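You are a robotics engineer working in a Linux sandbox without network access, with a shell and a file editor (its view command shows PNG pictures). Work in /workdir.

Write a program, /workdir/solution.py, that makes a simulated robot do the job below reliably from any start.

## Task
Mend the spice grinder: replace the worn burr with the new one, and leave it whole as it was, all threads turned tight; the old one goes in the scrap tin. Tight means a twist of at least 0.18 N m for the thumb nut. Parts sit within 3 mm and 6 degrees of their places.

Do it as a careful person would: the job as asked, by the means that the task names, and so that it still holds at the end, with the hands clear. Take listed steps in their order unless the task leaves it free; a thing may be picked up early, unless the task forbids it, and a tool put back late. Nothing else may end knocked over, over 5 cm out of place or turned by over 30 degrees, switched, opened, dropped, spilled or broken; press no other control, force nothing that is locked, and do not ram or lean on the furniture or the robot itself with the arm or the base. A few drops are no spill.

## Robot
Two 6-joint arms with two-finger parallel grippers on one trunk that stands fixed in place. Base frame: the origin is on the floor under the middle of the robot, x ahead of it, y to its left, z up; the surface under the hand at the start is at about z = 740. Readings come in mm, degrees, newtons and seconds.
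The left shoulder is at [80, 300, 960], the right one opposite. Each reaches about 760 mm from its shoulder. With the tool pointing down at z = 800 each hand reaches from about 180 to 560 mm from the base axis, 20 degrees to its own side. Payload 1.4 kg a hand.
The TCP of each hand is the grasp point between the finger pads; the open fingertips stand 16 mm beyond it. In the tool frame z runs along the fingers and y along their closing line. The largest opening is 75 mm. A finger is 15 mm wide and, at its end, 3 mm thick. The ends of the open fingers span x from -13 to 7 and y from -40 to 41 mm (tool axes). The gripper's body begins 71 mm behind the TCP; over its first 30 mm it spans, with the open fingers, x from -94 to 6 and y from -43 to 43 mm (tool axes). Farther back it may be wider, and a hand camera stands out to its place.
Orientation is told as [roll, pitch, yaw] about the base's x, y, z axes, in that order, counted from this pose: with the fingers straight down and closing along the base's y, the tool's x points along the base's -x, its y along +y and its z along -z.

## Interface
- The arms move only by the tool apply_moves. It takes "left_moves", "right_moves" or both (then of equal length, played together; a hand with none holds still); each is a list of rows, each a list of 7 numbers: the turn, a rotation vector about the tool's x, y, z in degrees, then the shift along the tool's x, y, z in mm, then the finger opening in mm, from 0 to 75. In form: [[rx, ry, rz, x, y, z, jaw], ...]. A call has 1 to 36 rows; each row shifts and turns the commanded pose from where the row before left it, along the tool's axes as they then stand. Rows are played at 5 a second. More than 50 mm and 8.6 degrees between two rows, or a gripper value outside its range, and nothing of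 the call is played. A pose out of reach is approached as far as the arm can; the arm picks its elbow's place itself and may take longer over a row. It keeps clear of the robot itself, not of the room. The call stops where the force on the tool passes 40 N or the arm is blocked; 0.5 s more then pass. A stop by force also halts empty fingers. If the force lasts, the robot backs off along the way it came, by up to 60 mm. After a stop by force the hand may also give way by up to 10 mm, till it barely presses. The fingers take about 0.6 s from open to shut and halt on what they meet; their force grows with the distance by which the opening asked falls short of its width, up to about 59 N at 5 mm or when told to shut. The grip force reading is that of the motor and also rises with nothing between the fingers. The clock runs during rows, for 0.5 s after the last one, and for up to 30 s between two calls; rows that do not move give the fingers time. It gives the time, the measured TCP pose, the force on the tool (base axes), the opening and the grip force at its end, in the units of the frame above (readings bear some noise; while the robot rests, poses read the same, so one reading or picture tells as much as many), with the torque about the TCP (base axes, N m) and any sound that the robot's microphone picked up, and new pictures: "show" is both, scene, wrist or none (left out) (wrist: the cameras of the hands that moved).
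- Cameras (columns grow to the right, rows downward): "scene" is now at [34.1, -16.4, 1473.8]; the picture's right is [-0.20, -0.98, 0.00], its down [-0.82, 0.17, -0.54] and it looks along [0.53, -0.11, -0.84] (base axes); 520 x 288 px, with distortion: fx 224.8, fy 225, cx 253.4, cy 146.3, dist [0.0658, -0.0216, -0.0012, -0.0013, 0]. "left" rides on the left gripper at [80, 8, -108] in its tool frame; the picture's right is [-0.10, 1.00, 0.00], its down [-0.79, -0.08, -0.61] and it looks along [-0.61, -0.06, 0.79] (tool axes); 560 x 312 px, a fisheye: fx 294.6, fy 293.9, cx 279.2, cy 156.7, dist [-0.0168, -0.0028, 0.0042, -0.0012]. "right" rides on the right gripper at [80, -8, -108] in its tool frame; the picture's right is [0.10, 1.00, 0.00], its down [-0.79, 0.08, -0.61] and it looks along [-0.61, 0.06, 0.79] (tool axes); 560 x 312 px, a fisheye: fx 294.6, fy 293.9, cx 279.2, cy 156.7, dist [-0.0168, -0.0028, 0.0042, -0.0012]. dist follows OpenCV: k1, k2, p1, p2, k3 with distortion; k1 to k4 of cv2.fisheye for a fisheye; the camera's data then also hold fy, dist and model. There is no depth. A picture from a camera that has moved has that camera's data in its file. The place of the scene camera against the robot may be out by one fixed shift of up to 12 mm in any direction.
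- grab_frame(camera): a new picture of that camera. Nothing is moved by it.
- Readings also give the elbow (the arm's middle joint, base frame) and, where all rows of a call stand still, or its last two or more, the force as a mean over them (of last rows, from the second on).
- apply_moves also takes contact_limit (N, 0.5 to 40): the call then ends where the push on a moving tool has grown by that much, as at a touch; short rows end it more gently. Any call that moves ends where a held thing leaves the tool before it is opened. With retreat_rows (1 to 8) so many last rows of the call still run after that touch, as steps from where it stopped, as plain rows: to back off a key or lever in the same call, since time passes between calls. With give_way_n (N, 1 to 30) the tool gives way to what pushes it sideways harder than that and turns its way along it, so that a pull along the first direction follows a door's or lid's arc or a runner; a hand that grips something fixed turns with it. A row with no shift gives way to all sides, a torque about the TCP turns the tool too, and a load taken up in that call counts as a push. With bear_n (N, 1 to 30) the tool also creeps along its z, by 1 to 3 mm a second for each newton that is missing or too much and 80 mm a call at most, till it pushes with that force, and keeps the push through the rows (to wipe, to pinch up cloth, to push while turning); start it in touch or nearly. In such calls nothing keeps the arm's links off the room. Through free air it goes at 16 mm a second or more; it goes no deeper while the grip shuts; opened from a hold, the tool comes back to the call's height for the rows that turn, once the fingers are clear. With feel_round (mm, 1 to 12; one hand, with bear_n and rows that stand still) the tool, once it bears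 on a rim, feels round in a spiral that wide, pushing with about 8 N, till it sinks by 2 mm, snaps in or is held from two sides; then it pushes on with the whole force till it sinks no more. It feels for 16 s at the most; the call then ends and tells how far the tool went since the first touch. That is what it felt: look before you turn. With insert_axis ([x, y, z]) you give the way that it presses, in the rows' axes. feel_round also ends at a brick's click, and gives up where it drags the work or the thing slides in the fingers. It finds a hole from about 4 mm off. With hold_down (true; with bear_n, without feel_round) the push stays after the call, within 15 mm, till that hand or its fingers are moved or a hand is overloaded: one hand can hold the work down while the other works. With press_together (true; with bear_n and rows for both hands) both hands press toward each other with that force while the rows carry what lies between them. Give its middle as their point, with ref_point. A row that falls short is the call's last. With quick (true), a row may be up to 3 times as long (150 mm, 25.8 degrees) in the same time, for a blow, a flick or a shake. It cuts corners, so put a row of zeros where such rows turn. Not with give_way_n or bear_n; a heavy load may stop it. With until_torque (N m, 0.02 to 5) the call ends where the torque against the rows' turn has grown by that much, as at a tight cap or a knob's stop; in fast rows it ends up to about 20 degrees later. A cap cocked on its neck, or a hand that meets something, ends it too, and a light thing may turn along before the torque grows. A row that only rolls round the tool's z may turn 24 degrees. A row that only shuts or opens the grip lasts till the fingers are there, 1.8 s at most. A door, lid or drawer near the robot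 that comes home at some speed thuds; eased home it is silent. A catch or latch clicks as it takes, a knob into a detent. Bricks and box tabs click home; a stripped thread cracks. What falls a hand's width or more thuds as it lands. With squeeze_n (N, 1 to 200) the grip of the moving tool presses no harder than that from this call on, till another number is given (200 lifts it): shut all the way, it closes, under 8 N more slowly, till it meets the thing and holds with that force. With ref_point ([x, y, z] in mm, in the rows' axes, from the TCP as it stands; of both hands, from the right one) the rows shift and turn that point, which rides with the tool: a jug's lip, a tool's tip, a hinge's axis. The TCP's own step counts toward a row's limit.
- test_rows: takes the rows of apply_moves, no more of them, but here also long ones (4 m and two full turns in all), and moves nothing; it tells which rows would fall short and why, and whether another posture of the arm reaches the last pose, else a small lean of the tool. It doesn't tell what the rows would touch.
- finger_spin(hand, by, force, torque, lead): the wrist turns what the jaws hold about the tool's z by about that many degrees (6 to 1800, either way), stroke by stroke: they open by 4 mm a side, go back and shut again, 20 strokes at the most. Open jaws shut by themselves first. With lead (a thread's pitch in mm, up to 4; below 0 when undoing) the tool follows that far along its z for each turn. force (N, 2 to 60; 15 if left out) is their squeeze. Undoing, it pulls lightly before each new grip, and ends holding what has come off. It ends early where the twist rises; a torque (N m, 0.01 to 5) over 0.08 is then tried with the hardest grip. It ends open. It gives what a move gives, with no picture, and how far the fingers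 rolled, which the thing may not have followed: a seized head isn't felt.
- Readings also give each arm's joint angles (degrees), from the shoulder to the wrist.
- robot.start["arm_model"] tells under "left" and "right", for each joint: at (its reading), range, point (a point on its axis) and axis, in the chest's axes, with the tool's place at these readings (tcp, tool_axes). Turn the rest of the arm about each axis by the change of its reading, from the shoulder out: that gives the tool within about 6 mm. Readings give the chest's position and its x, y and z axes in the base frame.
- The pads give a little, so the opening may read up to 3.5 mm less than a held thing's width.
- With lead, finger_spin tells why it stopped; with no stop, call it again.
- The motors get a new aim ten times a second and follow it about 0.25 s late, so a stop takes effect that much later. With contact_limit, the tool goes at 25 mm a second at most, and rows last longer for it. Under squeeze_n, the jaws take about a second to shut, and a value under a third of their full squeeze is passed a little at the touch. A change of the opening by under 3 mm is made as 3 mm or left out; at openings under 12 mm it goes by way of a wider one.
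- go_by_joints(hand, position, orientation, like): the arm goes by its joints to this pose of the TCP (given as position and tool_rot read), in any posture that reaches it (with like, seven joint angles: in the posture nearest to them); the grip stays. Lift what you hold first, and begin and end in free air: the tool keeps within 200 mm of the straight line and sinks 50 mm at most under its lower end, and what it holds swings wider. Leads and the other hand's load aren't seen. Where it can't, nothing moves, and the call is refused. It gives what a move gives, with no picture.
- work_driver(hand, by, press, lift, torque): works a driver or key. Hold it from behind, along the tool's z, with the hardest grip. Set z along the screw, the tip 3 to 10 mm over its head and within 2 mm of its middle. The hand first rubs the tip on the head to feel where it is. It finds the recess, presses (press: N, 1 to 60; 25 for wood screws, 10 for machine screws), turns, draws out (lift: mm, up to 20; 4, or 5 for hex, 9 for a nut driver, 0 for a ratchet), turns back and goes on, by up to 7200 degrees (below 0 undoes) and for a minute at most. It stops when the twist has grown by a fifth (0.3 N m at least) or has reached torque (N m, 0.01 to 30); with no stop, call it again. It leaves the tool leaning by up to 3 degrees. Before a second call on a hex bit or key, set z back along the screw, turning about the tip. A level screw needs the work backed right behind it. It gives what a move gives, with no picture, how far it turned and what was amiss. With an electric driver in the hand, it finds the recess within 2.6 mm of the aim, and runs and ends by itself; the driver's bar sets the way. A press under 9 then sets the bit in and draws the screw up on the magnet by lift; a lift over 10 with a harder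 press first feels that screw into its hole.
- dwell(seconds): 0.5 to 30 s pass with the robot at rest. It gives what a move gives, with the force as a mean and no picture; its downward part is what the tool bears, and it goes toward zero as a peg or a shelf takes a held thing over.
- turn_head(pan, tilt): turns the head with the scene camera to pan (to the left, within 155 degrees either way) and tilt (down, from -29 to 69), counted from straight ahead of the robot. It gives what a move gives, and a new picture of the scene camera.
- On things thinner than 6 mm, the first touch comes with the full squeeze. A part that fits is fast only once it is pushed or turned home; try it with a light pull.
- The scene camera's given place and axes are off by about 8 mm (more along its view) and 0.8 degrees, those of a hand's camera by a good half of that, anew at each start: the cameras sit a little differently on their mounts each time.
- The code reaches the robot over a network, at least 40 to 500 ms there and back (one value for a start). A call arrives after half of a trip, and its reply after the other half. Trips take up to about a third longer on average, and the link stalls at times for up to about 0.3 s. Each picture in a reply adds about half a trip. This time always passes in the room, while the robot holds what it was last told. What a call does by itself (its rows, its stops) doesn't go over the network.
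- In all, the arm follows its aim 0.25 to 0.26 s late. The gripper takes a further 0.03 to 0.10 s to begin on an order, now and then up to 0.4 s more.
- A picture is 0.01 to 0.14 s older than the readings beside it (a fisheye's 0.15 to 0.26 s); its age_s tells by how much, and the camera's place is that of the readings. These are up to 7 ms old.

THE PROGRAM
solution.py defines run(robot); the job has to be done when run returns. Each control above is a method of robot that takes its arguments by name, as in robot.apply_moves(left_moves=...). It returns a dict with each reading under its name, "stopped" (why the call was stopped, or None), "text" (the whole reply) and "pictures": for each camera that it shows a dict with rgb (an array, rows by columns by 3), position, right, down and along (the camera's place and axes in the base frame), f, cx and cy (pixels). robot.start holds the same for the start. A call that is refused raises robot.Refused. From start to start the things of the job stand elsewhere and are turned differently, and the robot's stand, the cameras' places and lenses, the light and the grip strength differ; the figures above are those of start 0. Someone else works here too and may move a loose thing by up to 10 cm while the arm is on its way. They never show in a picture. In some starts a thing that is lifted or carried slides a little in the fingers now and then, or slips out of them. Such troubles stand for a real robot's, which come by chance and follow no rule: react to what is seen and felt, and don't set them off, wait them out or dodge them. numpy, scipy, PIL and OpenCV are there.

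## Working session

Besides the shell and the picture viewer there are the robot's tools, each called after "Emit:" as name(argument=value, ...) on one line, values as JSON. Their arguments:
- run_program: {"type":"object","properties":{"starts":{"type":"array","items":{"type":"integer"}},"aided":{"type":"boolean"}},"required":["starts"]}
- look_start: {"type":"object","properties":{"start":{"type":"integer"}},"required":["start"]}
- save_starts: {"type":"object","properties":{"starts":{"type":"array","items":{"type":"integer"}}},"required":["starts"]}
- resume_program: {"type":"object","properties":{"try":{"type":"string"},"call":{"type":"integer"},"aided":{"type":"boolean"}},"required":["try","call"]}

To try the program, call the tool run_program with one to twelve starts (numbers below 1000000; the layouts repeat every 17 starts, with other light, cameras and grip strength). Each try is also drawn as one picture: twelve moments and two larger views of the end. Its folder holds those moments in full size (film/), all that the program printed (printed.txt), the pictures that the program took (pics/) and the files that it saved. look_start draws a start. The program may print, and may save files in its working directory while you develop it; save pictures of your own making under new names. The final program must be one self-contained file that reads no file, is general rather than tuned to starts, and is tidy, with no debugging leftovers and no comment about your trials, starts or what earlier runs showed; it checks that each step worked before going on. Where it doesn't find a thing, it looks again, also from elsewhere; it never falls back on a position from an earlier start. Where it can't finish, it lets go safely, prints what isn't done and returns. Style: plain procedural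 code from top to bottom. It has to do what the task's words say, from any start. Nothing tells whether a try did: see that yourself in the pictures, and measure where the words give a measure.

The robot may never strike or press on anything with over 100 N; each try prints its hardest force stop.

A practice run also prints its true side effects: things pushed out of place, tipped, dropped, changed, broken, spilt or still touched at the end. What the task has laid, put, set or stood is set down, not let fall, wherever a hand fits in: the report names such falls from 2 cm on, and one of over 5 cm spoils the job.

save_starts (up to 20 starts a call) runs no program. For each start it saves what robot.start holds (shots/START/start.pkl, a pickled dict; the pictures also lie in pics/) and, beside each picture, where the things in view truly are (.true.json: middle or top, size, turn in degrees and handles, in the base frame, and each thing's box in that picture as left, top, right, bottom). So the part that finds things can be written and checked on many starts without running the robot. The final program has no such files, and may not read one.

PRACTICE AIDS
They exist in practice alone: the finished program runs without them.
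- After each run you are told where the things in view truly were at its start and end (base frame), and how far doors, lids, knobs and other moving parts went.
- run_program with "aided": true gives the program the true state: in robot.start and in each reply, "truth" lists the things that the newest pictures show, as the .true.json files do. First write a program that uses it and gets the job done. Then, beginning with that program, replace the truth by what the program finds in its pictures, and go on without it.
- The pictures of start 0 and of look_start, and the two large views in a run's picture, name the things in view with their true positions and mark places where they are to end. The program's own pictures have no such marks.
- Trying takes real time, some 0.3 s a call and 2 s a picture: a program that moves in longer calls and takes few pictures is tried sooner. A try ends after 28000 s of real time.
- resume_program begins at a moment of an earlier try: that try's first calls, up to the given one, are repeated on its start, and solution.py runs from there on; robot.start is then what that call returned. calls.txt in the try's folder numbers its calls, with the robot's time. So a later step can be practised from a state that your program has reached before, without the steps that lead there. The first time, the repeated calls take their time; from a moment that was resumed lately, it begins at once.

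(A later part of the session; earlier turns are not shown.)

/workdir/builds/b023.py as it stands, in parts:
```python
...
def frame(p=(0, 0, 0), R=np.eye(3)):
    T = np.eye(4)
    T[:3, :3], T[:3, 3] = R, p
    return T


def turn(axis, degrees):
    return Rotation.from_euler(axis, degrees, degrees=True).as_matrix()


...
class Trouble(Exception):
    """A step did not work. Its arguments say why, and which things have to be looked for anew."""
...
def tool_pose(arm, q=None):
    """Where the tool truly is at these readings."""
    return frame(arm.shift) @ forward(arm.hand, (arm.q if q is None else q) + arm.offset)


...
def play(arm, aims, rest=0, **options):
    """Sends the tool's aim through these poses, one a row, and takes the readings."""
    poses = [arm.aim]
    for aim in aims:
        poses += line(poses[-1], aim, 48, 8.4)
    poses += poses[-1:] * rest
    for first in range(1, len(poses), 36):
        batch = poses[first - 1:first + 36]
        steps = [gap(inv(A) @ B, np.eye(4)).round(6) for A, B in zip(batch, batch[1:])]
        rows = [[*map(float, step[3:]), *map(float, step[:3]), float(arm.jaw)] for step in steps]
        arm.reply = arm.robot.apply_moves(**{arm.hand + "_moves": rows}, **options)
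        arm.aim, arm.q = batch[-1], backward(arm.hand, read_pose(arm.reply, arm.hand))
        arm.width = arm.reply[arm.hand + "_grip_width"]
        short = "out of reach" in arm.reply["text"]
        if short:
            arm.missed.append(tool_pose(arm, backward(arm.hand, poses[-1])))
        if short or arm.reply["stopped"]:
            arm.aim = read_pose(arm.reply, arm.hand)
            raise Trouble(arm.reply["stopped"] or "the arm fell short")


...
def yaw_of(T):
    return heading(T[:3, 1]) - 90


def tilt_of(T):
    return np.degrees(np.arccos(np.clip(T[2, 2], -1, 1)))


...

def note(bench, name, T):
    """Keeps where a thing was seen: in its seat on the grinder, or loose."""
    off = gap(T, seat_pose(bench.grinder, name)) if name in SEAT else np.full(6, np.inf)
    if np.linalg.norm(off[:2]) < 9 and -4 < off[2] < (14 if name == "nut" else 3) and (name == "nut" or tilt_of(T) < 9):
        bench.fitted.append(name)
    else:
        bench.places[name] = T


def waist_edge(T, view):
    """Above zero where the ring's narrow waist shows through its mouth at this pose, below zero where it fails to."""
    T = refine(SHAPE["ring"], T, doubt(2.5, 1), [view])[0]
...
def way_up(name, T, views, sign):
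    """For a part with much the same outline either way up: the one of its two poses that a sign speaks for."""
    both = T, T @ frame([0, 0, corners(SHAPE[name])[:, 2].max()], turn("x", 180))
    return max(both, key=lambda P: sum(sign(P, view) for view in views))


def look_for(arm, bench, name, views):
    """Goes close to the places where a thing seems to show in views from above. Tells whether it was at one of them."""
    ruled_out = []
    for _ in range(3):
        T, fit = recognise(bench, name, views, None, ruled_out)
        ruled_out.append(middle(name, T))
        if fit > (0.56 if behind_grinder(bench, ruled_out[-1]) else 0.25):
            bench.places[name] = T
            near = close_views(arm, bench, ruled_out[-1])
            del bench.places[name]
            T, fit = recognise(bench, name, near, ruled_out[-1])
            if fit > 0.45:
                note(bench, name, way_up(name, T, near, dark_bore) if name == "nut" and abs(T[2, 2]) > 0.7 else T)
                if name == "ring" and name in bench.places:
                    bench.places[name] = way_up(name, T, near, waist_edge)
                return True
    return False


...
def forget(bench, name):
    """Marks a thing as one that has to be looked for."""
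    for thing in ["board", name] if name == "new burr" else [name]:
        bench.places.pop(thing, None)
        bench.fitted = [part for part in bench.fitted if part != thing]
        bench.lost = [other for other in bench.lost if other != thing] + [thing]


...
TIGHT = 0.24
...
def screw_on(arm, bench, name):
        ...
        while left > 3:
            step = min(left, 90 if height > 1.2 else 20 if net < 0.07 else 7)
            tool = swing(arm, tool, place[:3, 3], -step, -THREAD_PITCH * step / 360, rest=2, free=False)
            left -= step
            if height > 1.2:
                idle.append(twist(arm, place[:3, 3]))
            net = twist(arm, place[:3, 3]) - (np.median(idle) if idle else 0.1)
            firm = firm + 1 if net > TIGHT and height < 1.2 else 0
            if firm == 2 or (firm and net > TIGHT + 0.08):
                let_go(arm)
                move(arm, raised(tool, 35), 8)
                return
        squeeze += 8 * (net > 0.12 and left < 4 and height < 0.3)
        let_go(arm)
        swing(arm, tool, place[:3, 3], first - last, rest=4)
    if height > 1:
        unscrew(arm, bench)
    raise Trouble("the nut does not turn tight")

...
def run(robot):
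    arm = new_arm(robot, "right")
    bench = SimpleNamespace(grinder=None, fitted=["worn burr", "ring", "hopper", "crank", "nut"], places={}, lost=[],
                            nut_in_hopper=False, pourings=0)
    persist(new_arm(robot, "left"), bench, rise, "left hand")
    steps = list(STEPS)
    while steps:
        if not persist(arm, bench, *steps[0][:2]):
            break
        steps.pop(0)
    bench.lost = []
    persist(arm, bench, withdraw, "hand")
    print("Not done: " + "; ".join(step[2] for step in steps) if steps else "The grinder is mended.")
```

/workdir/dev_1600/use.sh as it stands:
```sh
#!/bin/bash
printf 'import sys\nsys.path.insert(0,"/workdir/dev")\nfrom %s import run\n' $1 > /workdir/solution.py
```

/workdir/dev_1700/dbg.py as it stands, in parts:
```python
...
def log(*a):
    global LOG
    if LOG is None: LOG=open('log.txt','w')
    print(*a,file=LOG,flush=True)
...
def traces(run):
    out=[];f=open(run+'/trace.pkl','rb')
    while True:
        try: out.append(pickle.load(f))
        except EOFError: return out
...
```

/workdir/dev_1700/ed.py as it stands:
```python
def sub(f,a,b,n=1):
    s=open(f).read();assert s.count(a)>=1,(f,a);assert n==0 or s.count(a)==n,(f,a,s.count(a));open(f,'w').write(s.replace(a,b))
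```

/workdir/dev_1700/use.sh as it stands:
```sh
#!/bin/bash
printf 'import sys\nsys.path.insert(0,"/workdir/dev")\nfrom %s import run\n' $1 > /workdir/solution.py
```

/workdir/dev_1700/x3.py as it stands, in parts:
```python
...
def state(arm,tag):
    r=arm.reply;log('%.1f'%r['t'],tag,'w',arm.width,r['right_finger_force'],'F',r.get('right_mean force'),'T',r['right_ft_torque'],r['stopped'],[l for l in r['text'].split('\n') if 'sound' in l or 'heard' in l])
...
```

```bash
cd /workdir; cp -r dev dev_1800; cd dev; grep -n "pourings" *.py | grep -v "^job\|^see" | cut -c1-160; python3 - <<'E'
from ed import sub
sub('hand.py','''        bench.places.pop(thing, None)
        bench.fitted = [part for part in bench.fitted if part != thing]
''','''        place = bench.places.pop(thing, None)
        if place is not None and thing in ("ring", "hopper"):
            bench.yaws[thing] = yaw_of(place)
        bench.fitted = [part for part in bench.fitted if part != thing]
''')
sub('hand.py','''    """Marks a thing as one that has to be looked for."""''','''    """Marks a thing as one that has to be looked for. The turn of a round part is kept, as its outline does not tell it."""''')
sub('see.py','''    else:
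        bench.places[name] = T


def waist_edge''','''    else:
        keep_place(bench, name, T)


def waist_edge''')
sub('see.py','''def note(bench, name, T):''','''def keep_place(bench, name, T):
    """Keeps a loose thing's pose; that of a round part which still stands, with the turn that it last had."""
    turned = bench.yaws[name] - yaw_of(T) if name in bench.yaws and tilt_of(T) < 9 else 0
    bench.places[name] = T @ frame(R=turn("z", turned))


def note(bench, name, T):''')
sub('see.py','''                    bench.places[name] = way_up(name, T, near, waist_edge)''','''                    keep_place(bench, name, way_up(name, T, near, waist_edge))''')
sub('job.py','''places={}, lost=[],
                            nut_in_hopper=False, pourings=0)''','''places={}, yaws={},
                            lost=[], nut_in_hopper=False, pourings=0)''')
sub('job.py','''            if firm == 2 or (firm and net > TIGHT + 0.08):
''','''            if firm == 2 or (firm and net > TIGHT + 0.08):
                print("The nut is turned to %.2f N m." % net)
''')
sub('arm.py','''        short = "out of reach" in arm.reply["text"]
''','''        short = "".join(said for said in arm.reply["text"].splitlines() if "out of reach" in said)
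''')
sub('arm.py','''arm.reply["stopped"] or "the arm fell short")''','''arm.reply["stopped"] or short)''')
E
cat > m2.py <<'E'
"""Practice only: opens the fingers part way along a carry, to test the recovery."""
import os,job,hand,way,arm as armmod
from job import *
S=int(os.getcwd().split('start')[-1].split('_')[0])
PLAN={200:['01','08'],201:['02','10'],202:['03','07'],203:['04','09'],204:['05','10'],205:['01','09'],206:['02','07'],207:['03','10'],208:['04','08'],209:['01','05'],210:['05','09']}
TODO=set(PLAN.get(S,[]))
rng=np.random.default_rng(S)
plain=armmod.follow
def naughty(arm,poses,*a,**k):
    key=dbg.CTX.get('step','')[:2]
    if arm.held and key in TODO and len(poses)>8 and arm.held not in ('',) and k.get('free',True) and np.linalg.norm((poses[-1][:3,3]-poses[0][:3,3])[:2])>60:
        TODO.discard(key);n=int(rng.integers(1,len(poses)))
        plain(arm,poses[:n],0,False)
        log('MISCHIEF',key,arm.held,n,len(poses),(tool_pose(arm)@arm.grip)[:3,3])
        arm.jaw=min(75,arm.span+6);play(arm,[],2);arm.jaw=0;play(arm,[],3)
        dbg.state(arm,'dropped')
        raise Trouble('the arm was stopped (mischief)')
    return plain(arm,poses,*a,**k)
way.follow=naughty
E
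grep -n "SimpleNamespace(" dry*.py | cut -c1-200; python3 build.py /tmp/b.py; diff /tmp/b.py ../builds/b023.py | head -60
```

```text
dry.py:59:    bench=SimpleNamespace(grinder=P('thumb nut',740),fitted=["worn burr","ring","hopper","crank","nut"],places={'tin':P('scrap tin',740),'board':P('sp
dry.py:9:OUT=[];S=SimpleNamespace()
dry.py:54:    arm=new_arm(SimpleNamespace(start=start),'right');r=np.random.default_rng(seed+100*s)
dry.py:59:    bench=SimpleNamespace(grinder=P('thumb nut',740),fitted=["worn burr","ring","hopper","crank","nut"],places={'tin':P('scrap tin',740),'board':P('spares board',740),'new burr':P('new burr'
1871 lines
414c414
<         short = "".join(said for said in arm.reply["text"].splitlines() if "out of reach" in said)
---
>         short = "out of reach" in arm.reply["text"]
419c419
<             raise Trouble(arm.reply["stopped"] or short)
---
>             raise Trouble(arm.reply["stopped"] or "the arm fell short")
1015,1020d1014
< def keep_place(bench, name, T):
<     """Keeps a loose thing's pose; that of a round part which still stands, with the turn that it last had."""
<     turned = bench.yaws[name] - yaw_of(T) if name in bench.yaws and tilt_of(T) < 9 else 0
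<     bench.places[name] = T @ frame(R=turn("z", turned))
< 
< 
1027c1021
<         keep_place(bench, name, T)
---
>         bench.places[name] = T
1072c1066
<                     keep_place(bench, name, way_up(name, T, near, waist_edge))
---
>                     bench.places[name] = way_up(name, T, near, waist_edge)
1228c1222
<     """Marks a thing as one that has to be looked for. The turn of a round part is kept, as its outline does not tell it."""
---
>     """Marks a thing as one that has to be looked for."""
1230,1232c1224
<         place = bench.places.pop(thing, None)
<         if place is not None and thing in ("ring", "hopper"):
<             bench.yaws[thing] = yaw_of(place)
---
>         bench.places.pop(thing, None)
1765d1756
<                 print("The nut is turned to %.2f N m." % net)
1860,1861c1851,1852
<     bench = SimpleNamespace(grinder=None, fitted=["worn burr", "ring", "hopper", "crank", "nut"], places={}, yaws={},
<                             lost=[], nut_in_hopper=False, pourings=0)
---
>     bench = SimpleNamespace(grinder=None, fitted=["worn burr", "ring", "hopper", "crank", "nut"], places={}, lost=[],
>                             nut_in_hopper=False, pourings=0)
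```

```bash
cd /workdir/dev; sed -i 's/bench=SimpleNamespace(grinder=P/bench=SimpleNamespace(yaws={},grinder=P/' dry.py; (timeout 500 python3 dry.py 1 0 7 2>&1 | tail -3); ./use.sh m2; cat ../solution.py
```

```text
  tin 45 0 drop 0.5 [506.61  69.54 767.34] elbow 78.21247184091315
  tin 45 0 drop 0.5 [506.61  69.54 767.34] elbow 78.21247184091315
  choose new burr cost -12 pitch 18 side 15 [ 0.  0. 12.] 22 16 lean 45
import sys
sys.path.insert(0,"/workdir/dev")
from m2 import run
```

Emit:
run_program(starts=[92,200,201,202,203,204,205,206,207,208,209,210], aided=true)

```text
start 92: the program ran to its end; ended at 1267 s after 744 calls; force stops 0; side effects: none; picture: runs/031_start92/film.png
truly, at the start (base frame, mm): spice grinder base middle [513.0, -196.0, 828.0], turned -84.0 degrees; new burr middle [515.0, -443.0, 758.0], turned -38.0 degrees; grinding ring middle [519.0, -196.0, 827.0], turned -84.0 degrees; brass hopper middle [519.0, -196.0, 855.0], turned -84.0 degrees; grinder crank middle [522.0, -230.0, 910.0], turned -84.0 degrees; thumb nut middle [519.0, -196.0, 914.0], turned -84.0 degrees; scrap tin top [512.0, 74.0, 744.0], turned -96.0 degrees; spares board middle [450.0, -460.0, 745.0], turned -90.0 degrees; scrap tin middle [512.0, 74.0, 754.0], turned -96.0 degrees; spice grinder leaflet middle [748.0, -83.0, 873.0], turned -95.0 degrees
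truly, at the end (base frame, mm): spice grinder base middle [513.0, -196.0, 828.0], turned -84.0 degrees; new burr middle [519.0, -195.0, 824.0], turned -23.0 degrees; grinding ring middle [519.0, -196.0, 827.0], turned -85.0 degrees; brass hopper middle [518.0, -196.0, 855.0], turned -84.0 degrees; grinder crank middle [522.0, -230.0, 910.0], turned -86.0 degrees; thumb nut middle [519.0, -196.0, 914.0], turned -97.0 degrees; worn burr middle [519.0, 78.0, 756.0], turned -62.0 degrees; scrap tin top [512.0, 74.0, 744.0], turned -96.0 degrees; spares board middle [450.0, -460.0, 745.0], turned -90.0 degrees
nut: the nut does not go down the shaft
The nut is turned to 0.28 N m.
The grinder is mended.

start 200: the program ran to its end; ended at 1165 s after 531 calls; force stops 0; side effects: none; picture: runs/031_start200/film.png
truly, at the start (base frame, mm): spice grinder base middle [488.0, -109.0, 828.0], turned -121.0 degrees; new burr middle [514.0, -342.0, 762.0], turned 115.0 degrees; grinding ring middle [493.0, -112.0, 827.0], turned -121.0 degrees; brass hopper middle [493.0, -112.0, 855.0], turned -121.0 degrees; grinder crank middle [476.0, -142.0, 910.0], turned -121.0 degrees; thumb nut middle [493.0, -112.0, 914.0], turned -121.0 degrees; worn burr middle [493.0, -112.0, 824.0], turned -121.0 degrees; scrap tin top [549.0, 186.0, 744.0], turned -92.0 degrees; spares board middle [473.0, -375.0, 745.0], turned -58.0 degrees; scrap tin middle [549.0, 186.0, 754.0], turned -92.0 degrees; spice grinder leaflet middle [730.0, -20.0, 873.0], turned -93.0 degrees
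truly, at the end (base frame, mm): spice grinder base middle [488.0, -109.0, 828.0], turned -121.0 degrees; new burr middle [493.0, -113.0, 824.0], turned 144.0 degrees; grinding ring middle [494.0, -113.0, 827.0], turned -121.0 degrees; brass hopper middle [606.0, 114.0, 776.0], turned -101.0 degrees; grinder crank middle [382.0, -218.0, 758.0], turned -69.0 degrees; thumb nut middle [393.0, 21.0, 749.0], turned -88.0 degrees; worn burr middle [552.0, 200.0, 756.0], turned -96.0 degrees; scrap tin top [549.0, 195.0, 744.0], turned -89.0 degrees; spares board middle [473.0, -375.0, 745.0], turned -58.0 degrees; scrap tin middle [549.0, 195.0, 754.0], turned -89.0 degrees
nut: the arm was stopped (mischief)
hopper: the arm was stopped (mischief)
hopper: the hopper lies out of reach
hopper: the hopper lies out of reach
hopper: the hopper lies out of reach
hopper: the hopper lies out of reach
hopper: the hopper lies out of reach
hopper: the hopper lies out of reach
Not done: fit the hopper; fit the crank; turn the nut tight; set the crank straight

start 201: the program ran to its end; ended at 2928 s after 1121 calls; force stops 0; side effects: none; picture: runs/031_start201/film.png
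truly, at the start (base frame, mm): spice grinder base middle [494.0, -136.0, 828.0], turned -121.0 degrees; new burr middle [559.0, -442.0, 762.0], turned 9.0 degrees; grinding ring middle [499.0, -139.0, 827.0], turned -121.0 degrees; brass hopper middle [499.0, -139.0, 855.0], turned -121.0 degrees; grinder crank middle [482.0, -168.0, 910.0], turned -121.0 degrees; thumb nut middle [499.0, -139.0, 914.0], turned -121.0 degrees; worn burr middle [499.0, -139.0, 824.0], turned -121.0 degrees; scrap tin top [629.0, 153.0, 744.0], turned -106.0 degrees; spares board middle [575.0, -412.0, 745.0], turned -97.0 degrees; scrap tin middle [629.0, 153.0, 754.0], turned -106.0 degrees
truly, at the end (base frame, mm): spice grinder base middle [494.0, -136.0, 828.0], turned -121.0 degrees; new burr middle [499.0, -139.0, 824.0], turned 43.0 degrees; grinding ring middle [498.0, -139.0, 827.0], turned -126.0 degrees; brass hopper middle [403.0, -408.0, 777.0], turned 95.0 degrees; grinder crank middle [436.0, 35.0, 758.0], turned -43.0 degrees; worn burr middle [621.0, 148.0, 756.0], turned -114.0 degrees; scrap tin top [628.0, 153.0, 744.0], turned -106.0 degrees; spares board middle [575.0, -412.0, 745.0], turned -97.0 degrees
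crank: the arm was stopped (mischief)
ring: stopped in row 3 (right hand): the held thing left the tool; the commanded pose is now the measured one
crank: the crank is not where it was
nut: stopped in row 8 (right hand): the held thing left the tool; the commanded pose is now the measured one
nut: the arm was stopped (mischief)
hopper: the nut stays in the hopper
hopper: the nut stays in the hopper
hopper: the nut stays in the hopper
hopper: stopped in row 5 (right hand): the held thing left the tool; the commanded pose is now the measured one
hopper: not to be found: nut
hopper: not to be found: nut
hopper: not to be found: nut
nut: the nut could not be got out of the hopper
nut: not to be found: nut
nut: not to be found: nut
nut: not to be found: nut
nut: not to be found: nut
Not done: turn the nut tight; set the crank straight

start 202: the program ran to its end; ended at 1238 s after 409 calls; force stops 0; side effects: none; picture: runs/031_start202/film.png
truly, at the start (base frame, mm): spice grinder base middle [522.0, -272.0, 828.0], turned -91.0 degrees; new burr middle [506.0, -516.0, 762.0], turned 64.0 degrees; grinding ring middle [528.0, -272.0, 827.0], turned -91.0 degrees; brass hopper middle [528.0, -272.0, 855.0], turned -91.0 degrees; grinder crank middle [527.0, -307.0, 910.0], turned -91.0 degrees; thumb nut middle [528.0, -272.0, 914.0], turned -91.0 degrees; scrap tin top [588.0, 76.0, 744.0], turned -106.0 degrees; scrap tin middle [588.0, 76.0, 754.0], turned -106.0 degrees; spares board middle [533.0, -476.0, 745.0], turned -90.0 degrees
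truly, at the end (base frame, mm): spice grinder base middle [522.0, -272.0, 828.0], turned -91.0 degrees; new burr middle [506.0, -516.0, 762.0], turned 64.0 degrees; grinding ring middle [528.0, -272.0, 827.0], turned -91.0 degrees; brass hopper middle [562.0, -177.0, 776.0], turned -60.0 degrees; grinder crank middle [395.0, 78.0, 758.0], turned -37.0 degrees; thumb nut middle [525.0, -109.0, 749.0], turned -101.0 degrees; worn burr middle [528.0, -272.0, 824.0], turned -91.0 degrees; scrap tin top [588.0, 76.0, 744.0], turned -106.0 degrees; scrap tin middle [588.0, 76.0, 754.0], turned -106.0 degrees; spice grinder leaflet middle [808.0, -144.0, 873.0], turned -76.0 degrees; spares board middle [533.0, -476.0, 745.0], turned -90.0 degrees
hopper: right hand out of reach, approached as far as the arm can: row 1 (row 1: the arm can't take that pose from this posture; short by 0.0 mm and 3.0 degrees)
hopper: there is no clear way for the hand
hopper: there is no clear way for the hand
hopper: there is no clear way for the hand
hopper: there is no clear way for the hand
hopper: there is no clear way for the hand
hopper: there is no clear way for the hand
hand: there is no clear way for the hand
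hand: there is no clear way for the hand
hand: there is no clear way for the hand
hand: there is no clear way for the hand
hand: there is no clear way for the hand
hand: there is no clear way for the hand
hand: there is no clear way for the hand
Not done: take off the hopper; take off the ring; put the worn burr in the tin; fit the new burr; fit the ring; fit the hopper; fit the crank; turn the nut tight; set the crank straight

start 203: the program ran to its end; ended at 1584 s after 773 calls; force stops 0; side effects: none; picture: runs/031_start203/film.png
truly, at the start (base frame, mm): spice grinder base middle [479.0, -189.0, 828.0], turned -127.0 degrees; new burr middle [583.0, -660.0, 762.0], turned 162.0 degrees; grinding ring middle [484.0, -193.0, 827.0], turned -127.0 degrees; brass hopper middle [484.0, -193.0, 855.0], turned -127.0 degrees; grinder crank middle [463.0, -220.0, 910.0], turned -127.0 degrees; thumb nut middle [484.0, -193.0, 914.0], turned -127.0 degrees; scrap tin top [670.0, 12.0, 744.0], turned -89.0 degrees; scrap tin middle [670.0, 12.0, 754.0], turned -89.0 degrees; spares board middle [574.0, -627.0, 745.0], turned -81.0 degrees
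truly, at the end (base frame, mm): spice grinder base middle [479.0, -189.0, 828.0], turned -127.0 degrees; new burr middle [484.0, -193.0, 824.0], turned -149.0 degrees; grinding ring middle [484.0, -193.0, 827.0], turned -130.0 degrees; brass hopper middle [483.0, -193.0, 855.0], turned -127.0 degrees; grinder crank middle [463.0, -220.0, 910.0], turned -127.0 degrees; thumb nut middle [484.0, -193.0, 914.0], turned -161.0 degrees; worn burr middle [680.0, 17.0, 756.0], turned -114.0 degrees; scrap tin top [670.0, 12.0, 744.0], turned -89.0 degrees
ring: the arm was stopped (mischief)
crank: the arm was stopped (mischief)
The nut is turned to 0.32 N m.
The grinder is mended.

start 204: the program ran to its end; ended at 2123 s after 602 calls; force stops 0; side effects: sm worn was dropped, not set down; picture: runs/031_start204/film.png
truly, at the start (base frame, mm): spice grinder base middle [418.0, -255.0, 828.0], turned -116.0 degrees; new burr middle [411.0, -535.0, 762.0], turned -35.0 degrees; grinding ring middle [424.0, -258.0, 827.0], turned -116.0 degrees; brass hopper middle [424.0, -258.0, 855.0], turned -116.0 degrees; grinder crank middle [408.0, -289.0, 910.0], turned -116.0 degrees; thumb nut middle [424.0, -258.0, 914.0], turned -116.0 degrees; scrap tin top [545.0, 88.0, 744.0], turned -108.0 degrees; spares board middle [454.0, -485.0, 745.0], turned -86.0 degrees; scrap tin middle [545.0, 88.0, 754.0], turned -108.0 degrees; spice grinder leaflet middle [708.0, -267.0, 873.0], turned -91.0 degrees
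truly, at the end (base frame, mm): spice grinder base middle [418.0, -255.0, 828.0], turned -116.0 degrees; grinding ring middle [361.0, -88.0, 755.0], turned -87.0 degrees; brass hopper middle [339.0, 120.0, 777.0], turned -65.0 degrees; grinder crank middle [464.0, -112.0, 758.0], turned -60.0 degrees; thumb nut middle [401.0, 69.0, 749.0], turned -81.0 degrees; worn burr middle [532.0, 128.0, 758.0], turned -63.0 degrees; scrap tin top [545.0, 87.0, 744.0], turned -106.0 degrees; scrap tin middle [545.0, 87.0, 754.0], turned -106.0 degrees
nut: right hand out of reach, approached as far as the arm can: row 1 (row 1: the arm can't take that pose from this posture; short by 0.0 mm and 6.0 degrees)
nut: right hand out of reach, approached as far as the arm can: row 1 (row 1: joint 4 at its end (1 is at the shoulder); short by 8.0 mm and 3.0 degrees)
worn burr: the arm was stopped (mischief)
worn burr: not to be found: worn burr
worn burr: not to be found: worn burr
worn burr: not to be found: worn burr
worn burr: not to be found: worn burr
worn burr: not to be found: worn burr
worn burr: not to be found: worn burr
Not done: put the worn burr in the tin; fit the new burr; fit the ring; fit the hopper; fit the crank; turn the nut tight; set the crank straight

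start 205: the program ran to its end; ended at 1692 s after 844 calls; force stops 0; side effects: none; picture: runs/031_start205/film.png
truly, at the start (base frame, mm): spice grinder base middle [470.0, -157.0, 828.0], turned -82.0 degrees; new burr middle [415.0, -471.0, 758.0], turned 100.0 degrees; grinding ring middle [476.0, -156.0, 827.0], turned -82.0 degrees; brass hopper middle [476.0, -156.0, 855.0], turned -82.0 degrees; grinder crank middle [481.0, -190.0, 910.0], turned -82.0 degrees; thumb nut middle [476.0, -156.0, 914.0], turned -82.0 degrees; worn burr middle [476.0, -156.0, 824.0], turned -82.0 degrees; scrap tin top [585.0, 188.0, 744.0], turned -88.0 degrees; spares board middle [450.0, -410.0, 745.0], turned -90.0 degrees; scrap tin middle [585.0, 188.0, 754.0], turned -88.0 degrees; spice grinder leaflet middle [670.0, -147.0, 873.0], turned -86.0 degrees
truly, at the end (base frame, mm): spice grinder base middle [470.0, -156.0, 828.0], turned -82.0 degrees; new burr middle [476.0, -156.0, 824.0], turned -151.0 degrees; grinding ring middle [475.0, -156.0, 827.0], turned -83.0 degrees; brass hopper middle [475.0, -156.0, 855.0], turned -90.0 degrees; grinder crank middle [481.0, -189.0, 910.0], turned -82.0 degrees; thumb nut middle [476.0, -156.0, 914.0], turned -148.0 degrees; worn burr middle [585.0, 196.0, 756.0], turned -59.0 degrees; scrap tin top [585.0, 188.0, 744.0], turned -88.0 degrees; spares board middle [450.0, -410.0, 745.0], turned -90.0 degrees; spice grinder leaflet middle [703.0, -145.0, 873.0], turned -83.0 degrees
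nut: the arm was stopped (mischief)
nut: the nut lies out of reach
nut: the nut lies out of reach
nut: the nut lies out of reach
crank: the arm was stopped (mischief)
The nut is turned to 0.37 N m.
The grinder is mended.

start 206: the program ran to its end; ended at 1613 s after 814 calls; force stops 0; side effects: none; picture: runs/031_start206/film.png
truly, at the start (base frame, mm): spice grinder base middle [537.0, -260.0, 828.0], turned -121.0 degrees; new burr middle [534.0, -492.0, 762.0], turned 124.0 degrees; grinding ring middle [542.0, -263.0, 827.0], turned -121.0 degrees; brass hopper middle [542.0, -263.0, 855.0], turned -121.0 degrees; grinder crank middle [524.0, -292.0, 910.0], turned -121.0 degrees; thumb nut middle [542.0, -263.0, 914.0], turned -121.0 degrees; scrap tin top [569.0, 90.0, 744.0], turned -85.0 degrees; scrap tin middle [569.0, 90.0, 754.0], turned -85.0 degrees; spares board middle [521.0, -528.0, 745.0], turned -55.0 degrees
truly, at the end (base frame, mm): spice grinder base middle [537.0, -260.0, 828.0], turned -121.0 degrees; new burr middle [542.0, -264.0, 824.0], turned 150.0 degrees; grinding ring middle [543.0, -264.0, 827.0], turned 83.0 degrees; brass hopper middle [542.0, -264.0, 855.0], turned -122.0 degrees; grinder crank middle [524.0, -292.0, 910.0], turned -122.0 degrees; thumb nut middle [542.0, -263.0, 914.0], turned -160.0 degrees; worn burr middle [573.0, 93.0, 756.0], turned -87.0 degrees; scrap tin top [569.0, 90.0, 744.0], turned -85.0 degrees; spares board middle [521.0, -528.0, 745.0], turned -55.0 degrees
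crank: the arm was stopped (mischief)
ring: the arm was stopped (mischief)
The nut is turned to 0.34 N m.
The grinder is mended.

start 207: the program ran to its end; ended at 1881 s after 828 calls; force stops 0; side effects: none; picture: runs/031_start207/film.png
truly, at the start (base frame, mm): spice grinder base middle [522.0, -191.0, 828.0], turned -111.0 degrees; new burr middle [570.0, -520.0, 758.0], turned 38.0 degrees; grinding ring middle [528.0, -193.0, 827.0], turned -111.0 degrees; brass hopper middle [528.0, -193.0, 855.0], turned -111.0 degrees; grinder crank middle [516.0, -225.0, 910.0], turned -111.0 degrees; thumb nut middle [528.0, -193.0, 914.0], turned -111.0 degrees; scrap tin top [572.0, 143.0, 744.0], turned -81.0 degrees; spares board middle [507.0, -487.0, 745.0], turned -93.0 degrees; scrap tin middle [572.0, 143.0, 754.0], turned -81.0 degrees
truly, at the end (base frame, mm): spice grinder base middle [522.0, -191.0, 828.0], turned -111.0 degrees; new burr middle [528.0, -194.0, 824.0], turned 48.0 degrees; grinding ring middle [529.0, -193.0, 827.0], turned -110.0 degrees; brass hopper middle [529.0, -193.0, 855.0], turned -112.0 degrees; grinder crank middle [515.0, -225.0, 910.0], turned -113.0 degrees; thumb nut middle [528.0, -193.0, 914.0], turned -131.0 degrees; worn burr middle [568.0, 168.0, 756.0], turned -82.0 degrees; scrap tin top [562.0, 161.0, 744.0], turned -80.0 degrees; spares board middle [507.0, -487.0, 745.0], turned -93.0 degrees
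hopper: the arm was stopped (mischief)
hopper: the hopper does not come up
hopper: the fingers missed the hopper
hopper: the hopper does not come up
hopper: a place is out of the arm's reach
nut: the arm was stopped (mischief)
The nut is turned to 0.35 N m.
The grinder is mended.

start 208: the program ran to its end; ended at 1305 s after 698 calls; force stops 0; side effects: none; picture: runs/031_start208/film.png
truly, at the start (base frame, mm): spice grinder base middle [490.0, -269.0, 828.0], turned -91.0 degrees; new burr middle [438.0, -514.0, 762.0], turned -134.0 degrees; grinding ring middle [496.0, -269.0, 827.0], turned -91.0 degrees; brass hopper middle [496.0, -269.0, 855.0], turned -91.0 degrees; grinder crank middle [496.0, -303.0, 910.0], turned -91.0 degrees; thumb nut middle [496.0, -269.0, 914.0], turned -91.0 degrees; scrap tin top [575.0, 97.0, 744.0], turned -120.0 degrees; scrap tin middle [575.0, 97.0, 754.0], turned -120.0 degrees; spares board middle [478.0, -481.0, 745.0], turned -85.0 degrees
truly, at the end (base frame, mm): spice grinder base middle [490.0, -269.0, 828.0], turned -91.0 degrees; new burr middle [496.0, -268.0, 824.0], turned -102.0 degrees; grinding ring middle [496.0, -269.0, 827.0], turned -92.0 degrees; brass hopper middle [497.0, -269.0, 855.0], turned -90.0 degrees; grinder crank middle [496.0, -303.0, 910.0], turned -91.0 degrees; thumb nut middle [496.0, -269.0, 914.0], turned -111.0 degrees; worn burr middle [578.0, 102.0, 756.0], turned -58.0 degrees; scrap tin top [575.0, 97.0, 744.0], turned -120.0 degrees; spares board middle [478.0, -481.0, 745.0], turned -85.0 degrees; spice grinder leaflet middle [746.0, -204.0, 873.0], turned -91.0 degrees
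ring: the arm was stopped (mischief)
hopper: the arm was stopped (mischief)
The nut is turned to 0.32 N m.
The grinder is mended.

start 209: the program ran to its end; ended at 1939 s after 855 calls; force stops 0; side effects: none; picture: runs/031_start209/film.png
truly, at the start (base frame, mm): spice grinder base middle [474.0, -164.0, 828.0], turned -109.0 degrees; new burr middle [449.0, -442.0, 762.0], turned 66.0 degrees; grinding ring middle [480.0, -166.0, 827.0], turned -109.0 degrees; brass hopper middle [480.0, -166.0, 855.0], turned -109.0 degrees; grinder crank middle [468.0, -198.0, 910.0], turned -109.0 degrees; thumb nut middle [480.0, -166.0, 914.0], turned -109.0 degrees; worn burr middle [480.0, -166.0, 824.0], turned -109.0 degrees; scrap tin top [565.0, 187.0, 744.0], turned -110.0 degrees; spares board middle [467.0, -397.0, 745.0], turned -117.0 degrees; scrap tin middle [565.0, 187.0, 754.0], turned -110.0 degrees; spice grinder leaflet middle [726.0, -134.0, 873.0], turned -99.0 degrees
truly, at the end (base frame, mm): spice grinder base middle [474.0, -164.0, 828.0], turned -109.0 degrees; new burr middle [480.0, -166.0, 824.0], turned 104.0 degrees; grinding ring middle [480.0, -166.0, 827.0], turned -108.0 degrees; brass hopper middle [479.0, -166.0, 855.0], turned -108.0 degrees; grinder crank middle [468.0, -198.0, 910.0], turned -110.0 degrees; thumb nut middle [480.0, -166.0, 914.0], turned -90.0 degrees; worn burr middle [576.0, 192.0, 758.0], turned -166.0 degrees; scrap tin top [565.0, 187.0, 744.0], turned -110.0 degrees; spares board middle [467.0, -397.0, 745.0], turned -117.0 degrees; spice grinder leaflet middle [726.0, -134.0, 873.0], turned -99.0 degrees
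nut: the arm was stopped (mischief)
worn burr: the arm was stopped (mischief)
crank: stopped in row 5 (right hand): the held thing left the tool; the commanded pose is now the measured one
crank: the fingers missed the crank
The nut is turned to 0.26 N m.
The grinder is mended.

start 210: the program ran to its end; ended at 1379 s after 690 calls; force stops 0; side effects: none; picture: runs/031_start210/film.png
truly, at the start (base frame, mm): spice grinder base middle [453.0, -232.0, 828.0], turned -95.0 degrees; new burr middle [491.0, -510.0, 759.0], turned -104.0 degrees; grinding ring middle [460.0, -233.0, 827.0], turned -95.0 degrees; brass hopper middle [460.0, -233.0, 855.0], turned -95.0 degrees; grinder crank middle [457.0, -267.0, 910.0], turned -95.0 degrees; thumb nut middle [460.0, -233.0, 914.0], turned -95.0 degrees; scrap tin top [565.0, 157.0, 744.0], turned -97.0 degrees; scrap tin middle [565.0, 157.0, 754.0], turned -97.0 degrees; spares board middle [526.0, -445.0, 745.0], turned -57.0 degrees
truly, at the end (base frame, mm): spice grinder base middle [453.0, -232.0, 828.0], turned -95.0 degrees; new burr middle [460.0, -233.0, 824.0], turned 36.0 degrees; grinding ring middle [461.0, -233.0, 827.0], turned -94.0 degrees; brass hopper middle [460.0, -232.0, 855.0], turned -100.0 degrees; grinder crank middle [457.0, -267.0, 910.0], turned -95.0 degrees; thumb nut middle [460.0, -233.0, 914.0], turned -170.0 degrees; worn burr middle [574.0, 144.0, 756.0], turned -82.0 degrees; scrap tin top [568.0, 156.0, 744.0], turned -98.0 degrees; spares board middle [526.0, -445.0, 745.0], turned -57.0 degrees
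worn burr: the arm was stopped (mischief)
crank: the arm was stopped (mischief)
The nut is turned to 0.32 N m.
The grinder is mended.
```

```bash
cd /workdir; cp builds/b023.py solution.py; grep -n -B12 -A3 "STOPPED" runs/031_start202/log.txt | cut -c1-220 | head -40; python3 - <<'E'
import sys;sys.path.insert(0,'/workdir/dev')
import dbg,numpy as np
for run in ('031_start202','031_start204'):
    tr=dbg.traces('/workdir/runs/'+run)
    for i,r in enumerate(tr):
        if 'out of reach' in r['text']:
            print(run,i)
            for s in tr[i-2:i+2]:
                print('  t',s['t'],'rows',len(s['rows']),'first',np.round(s['rows'][0],2),'last',np.round(s['rows'][-1],2),'\n     qc',s['qc'],'q',s['q'],'w',s['w'],'F',s['F1'],[l[50:] for l in s['text'].split('\n') if 'out of' in l])
E
```

```text
292-  settle 0 [-0.51 -0.01 -0.01]
293-454.3 gripped w 19.2 35.2 F [-0.94, -0.05, 2.29] T [0.03, 0.06, 0.04]  base [522, -272, 828] y-91 t0 | hopper [528, -273, 855] y-92 t0
294-  lift [-0.25 -0.18 -9.95 -0.27  0.95  0.01]
295-  lift [-2.82  0.53  0.71  0.02  0.57 -0.04]
296-  lift [-4.3  -1.12 -2.83  0.17  0.78  0.05]
297-  lift [-1.79  0.34  4.93 -0.03 -0.13  0.11]
298-  lift [-0.01 -1.81  2.88 -0.01 -0.43 -0.19]
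299-  grip 60 0.65 [-1.03  0.48 -0.4  -0.31 -0.26  0.17] w 19.0
300-  spokes -2 2.2 0.88
301-  parking [ 402.61 -135.63  811.82] cost -19 tilt 0 side 0 margin 45
302-  travel 20 1016 0 [ 402.61 -135.63  836.82] 2 6 10
303-MISCHIEF 03 hopper 3 16 [ 498.58 -207.83  957.5 ]
304:STOPPED None .1] | right_elbow: [174.9, -277.1, 1205.1] | right hand out of reach, approached as far as the arm can: row 1 (row 1: the arm can't take that pose from this posture; short by 0.0 mm and 3.0 degrees) | ri
305-TROUBLE 467.8 ("right hand out of reach, approached as far as the arm can: row 1 (row 1: the arm can't take that pose from this posture; short by 0.0 mm and 3.0 degrees)",)
306-  travel 20 980 0 [ 297.47 -100.74  980.  ] 1 7 1
307-  travel 20 980 0 [ 359.44 -219.77  980.  ] 1 7 1
031_start202 137
  t 463.9 rows 3 first [ 0.34  0.    0.6   3.2  -5.6   8.4   0.  ] last [-0.  0.  0.  0.  0.  0.  0.] 
     qc [ 3.51 27.92 68.72 54.02 91.04  0.69] q [ 3.33 27.34 68.56 56.1  90.16  0.11] w 19.0 F [-0.3, 0.9, -0.7] []
  t 465.9 rows 3 first [ -0.01  -0.71   0.01 -14.51  -0.32 -27.25   0.  ] last [-1.96  0.12 -3.16 12.28 28.19 -7.09  0.  ] 
     qc [11.27 19.55 72.19 56.56 89.64 -0.81] q [11.16 21.58 71.16 58.67 89.18 -0.21] w 19.0 F [6.1, 1.7, 1.0] []
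  t 467.8 rows 2 first [-0.  0. -0.  0.  0.  0. 25.] last [-0.  0. -0.  0.  0.  0. 25.] 
     qc [11.27 19.55 72.19 56.56 89.64 -0.81] q [11.21 21.71 71.29 59.2  89.21 -0.17] w 25.1 F [0.7, -0.6, 1.1] ["arm can: row 1 (row 1: the arm can't take that pose from this posture; short by 0.0 mm and 3.0 degrees)"]
  t 468.9 rows 3 first [-0.  0.  0.  0.  0.  0. 25.] last [-0.  0.  0.  0.  0.  0. 25.] 
     qc [11.21 21.71 71.29 59.2  89.21 -0.17] q [11.21 21.71 71.29 59.2  89.21 -0.17] w 25.1 F [0.0, 0.0, 0.8] []
031_start204 88
  t 365.5 rows 11 first [-0.24  0.01  0.14  2.65 -0.09  4.61  0.  ] last [-0.  0. -0.  0. -0.  0.  0.] 
     qc [ -0.92  24.39  80.66  78.24  60.11 -88.42] q [ -0.45  26.48  83.54  75.61  61.08 -87.83] w 24.8 F [-6.3, 2.8, -11.5] []
  t 367.2 rows 2 first [  3.39  -0.13  -0.63  -0.18 -16.1    0.52   0.  ] last [ 0. -0. -0.  0.  0. -0.  0.] 
     qc [ -0.92  24.56  80.66  74.17  60.11 -87.1 ] q [ -0.47  26.52  83.48  75.18  61.1  -87.64] w 24.8 F [-8.4, 2.0, -9.9] []
  t 368.7 rows 2 first [ 0. -0. -0.  0.  0. -0. 39.] last [ 0. -0. -0.  0.  0. -0. 39.] 
     qc [ -0.92  24.56  80.66  74.17  60.11 -87.1 ] q [ -0.38  26.53  83.53  75.37  61.19 -87.75] w 38.8 F [-2.0, 1.0, 0.0] ["arm can: row 1 (row 1: the arm can't take that pose from this posture; short by 0.0 mm and 6.0 degrees)"]
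  t 369.9 rows 3 first [-0. -0.  0.  0.  0.  0. 39.] last [-0. -0.  0.  0.  0.  0. 39.] 
     qc [ -0.38  26.53  83.53  75.37  61.19 -87.75] q [ -0.38  26.55  83.49  75.38  61.19 -87.75] w 38.8 F [-1.8, -0.4, -1.5] []
031_start204 91
  t 369.9 rows 3 first [-0. -0.  0.  0.  0.  0. 39.] last [-0. -0.  0.  0.  0.  0. 39.] 
     qc [ -0.38  26.53  83.53  75.37  61.19 -87.75] q [ -0.38  26.55  83.49  75.38  61.19 -87.75] w 38.8 F [-1.8, -0.4, -1.5] []
  t 371.8 rows 6 first [  1.66  -0.07  -0.92 -15.19   2.12 -27.75  39.  ] last [ 0. -0. -0.  0. -0.  0. 39.] 
     qc [ -1.19  17.94  81.8   77.09  59.85 -88.82] q [ -0.73  24.47  69.49  83.88  60.55 -87.92] w 38.8 F [-2.1, 0.6, -2.8] []
  t 373.2 rows 33 first [  0.25   3.83   7.07  -5.27 -13.2  -13.68  47.  ] last [-0.  0.  0.  0.  0.  0. 47.] 
     qc [ 13.44  26.42  78.72  80.15 120.03  85.07] q [ -0.47  25.99  61.91  87.28  61.82 -83.2 ] w 46.8 F [-7.4, -0.1, -3.2] ['arm can: row 1 (row 1: joint 4 at its end (1 is at the shoulder); short by 8.0 mm and 3.0 degrees)']
  t 374.5 rows 3 first [-0.  0. -0.  0.  0.  0. 47.] last [-0.  0. -0.  0.  0.  0. 47.] 
     qc [ -0.47  25.99  61.91  87.28  61.82 -83.2 ] q [ -0.47  25.96  62.    87.23  61.83 -83.03] w 46.8 F [-6.9, 0.3, -3.9] []
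```

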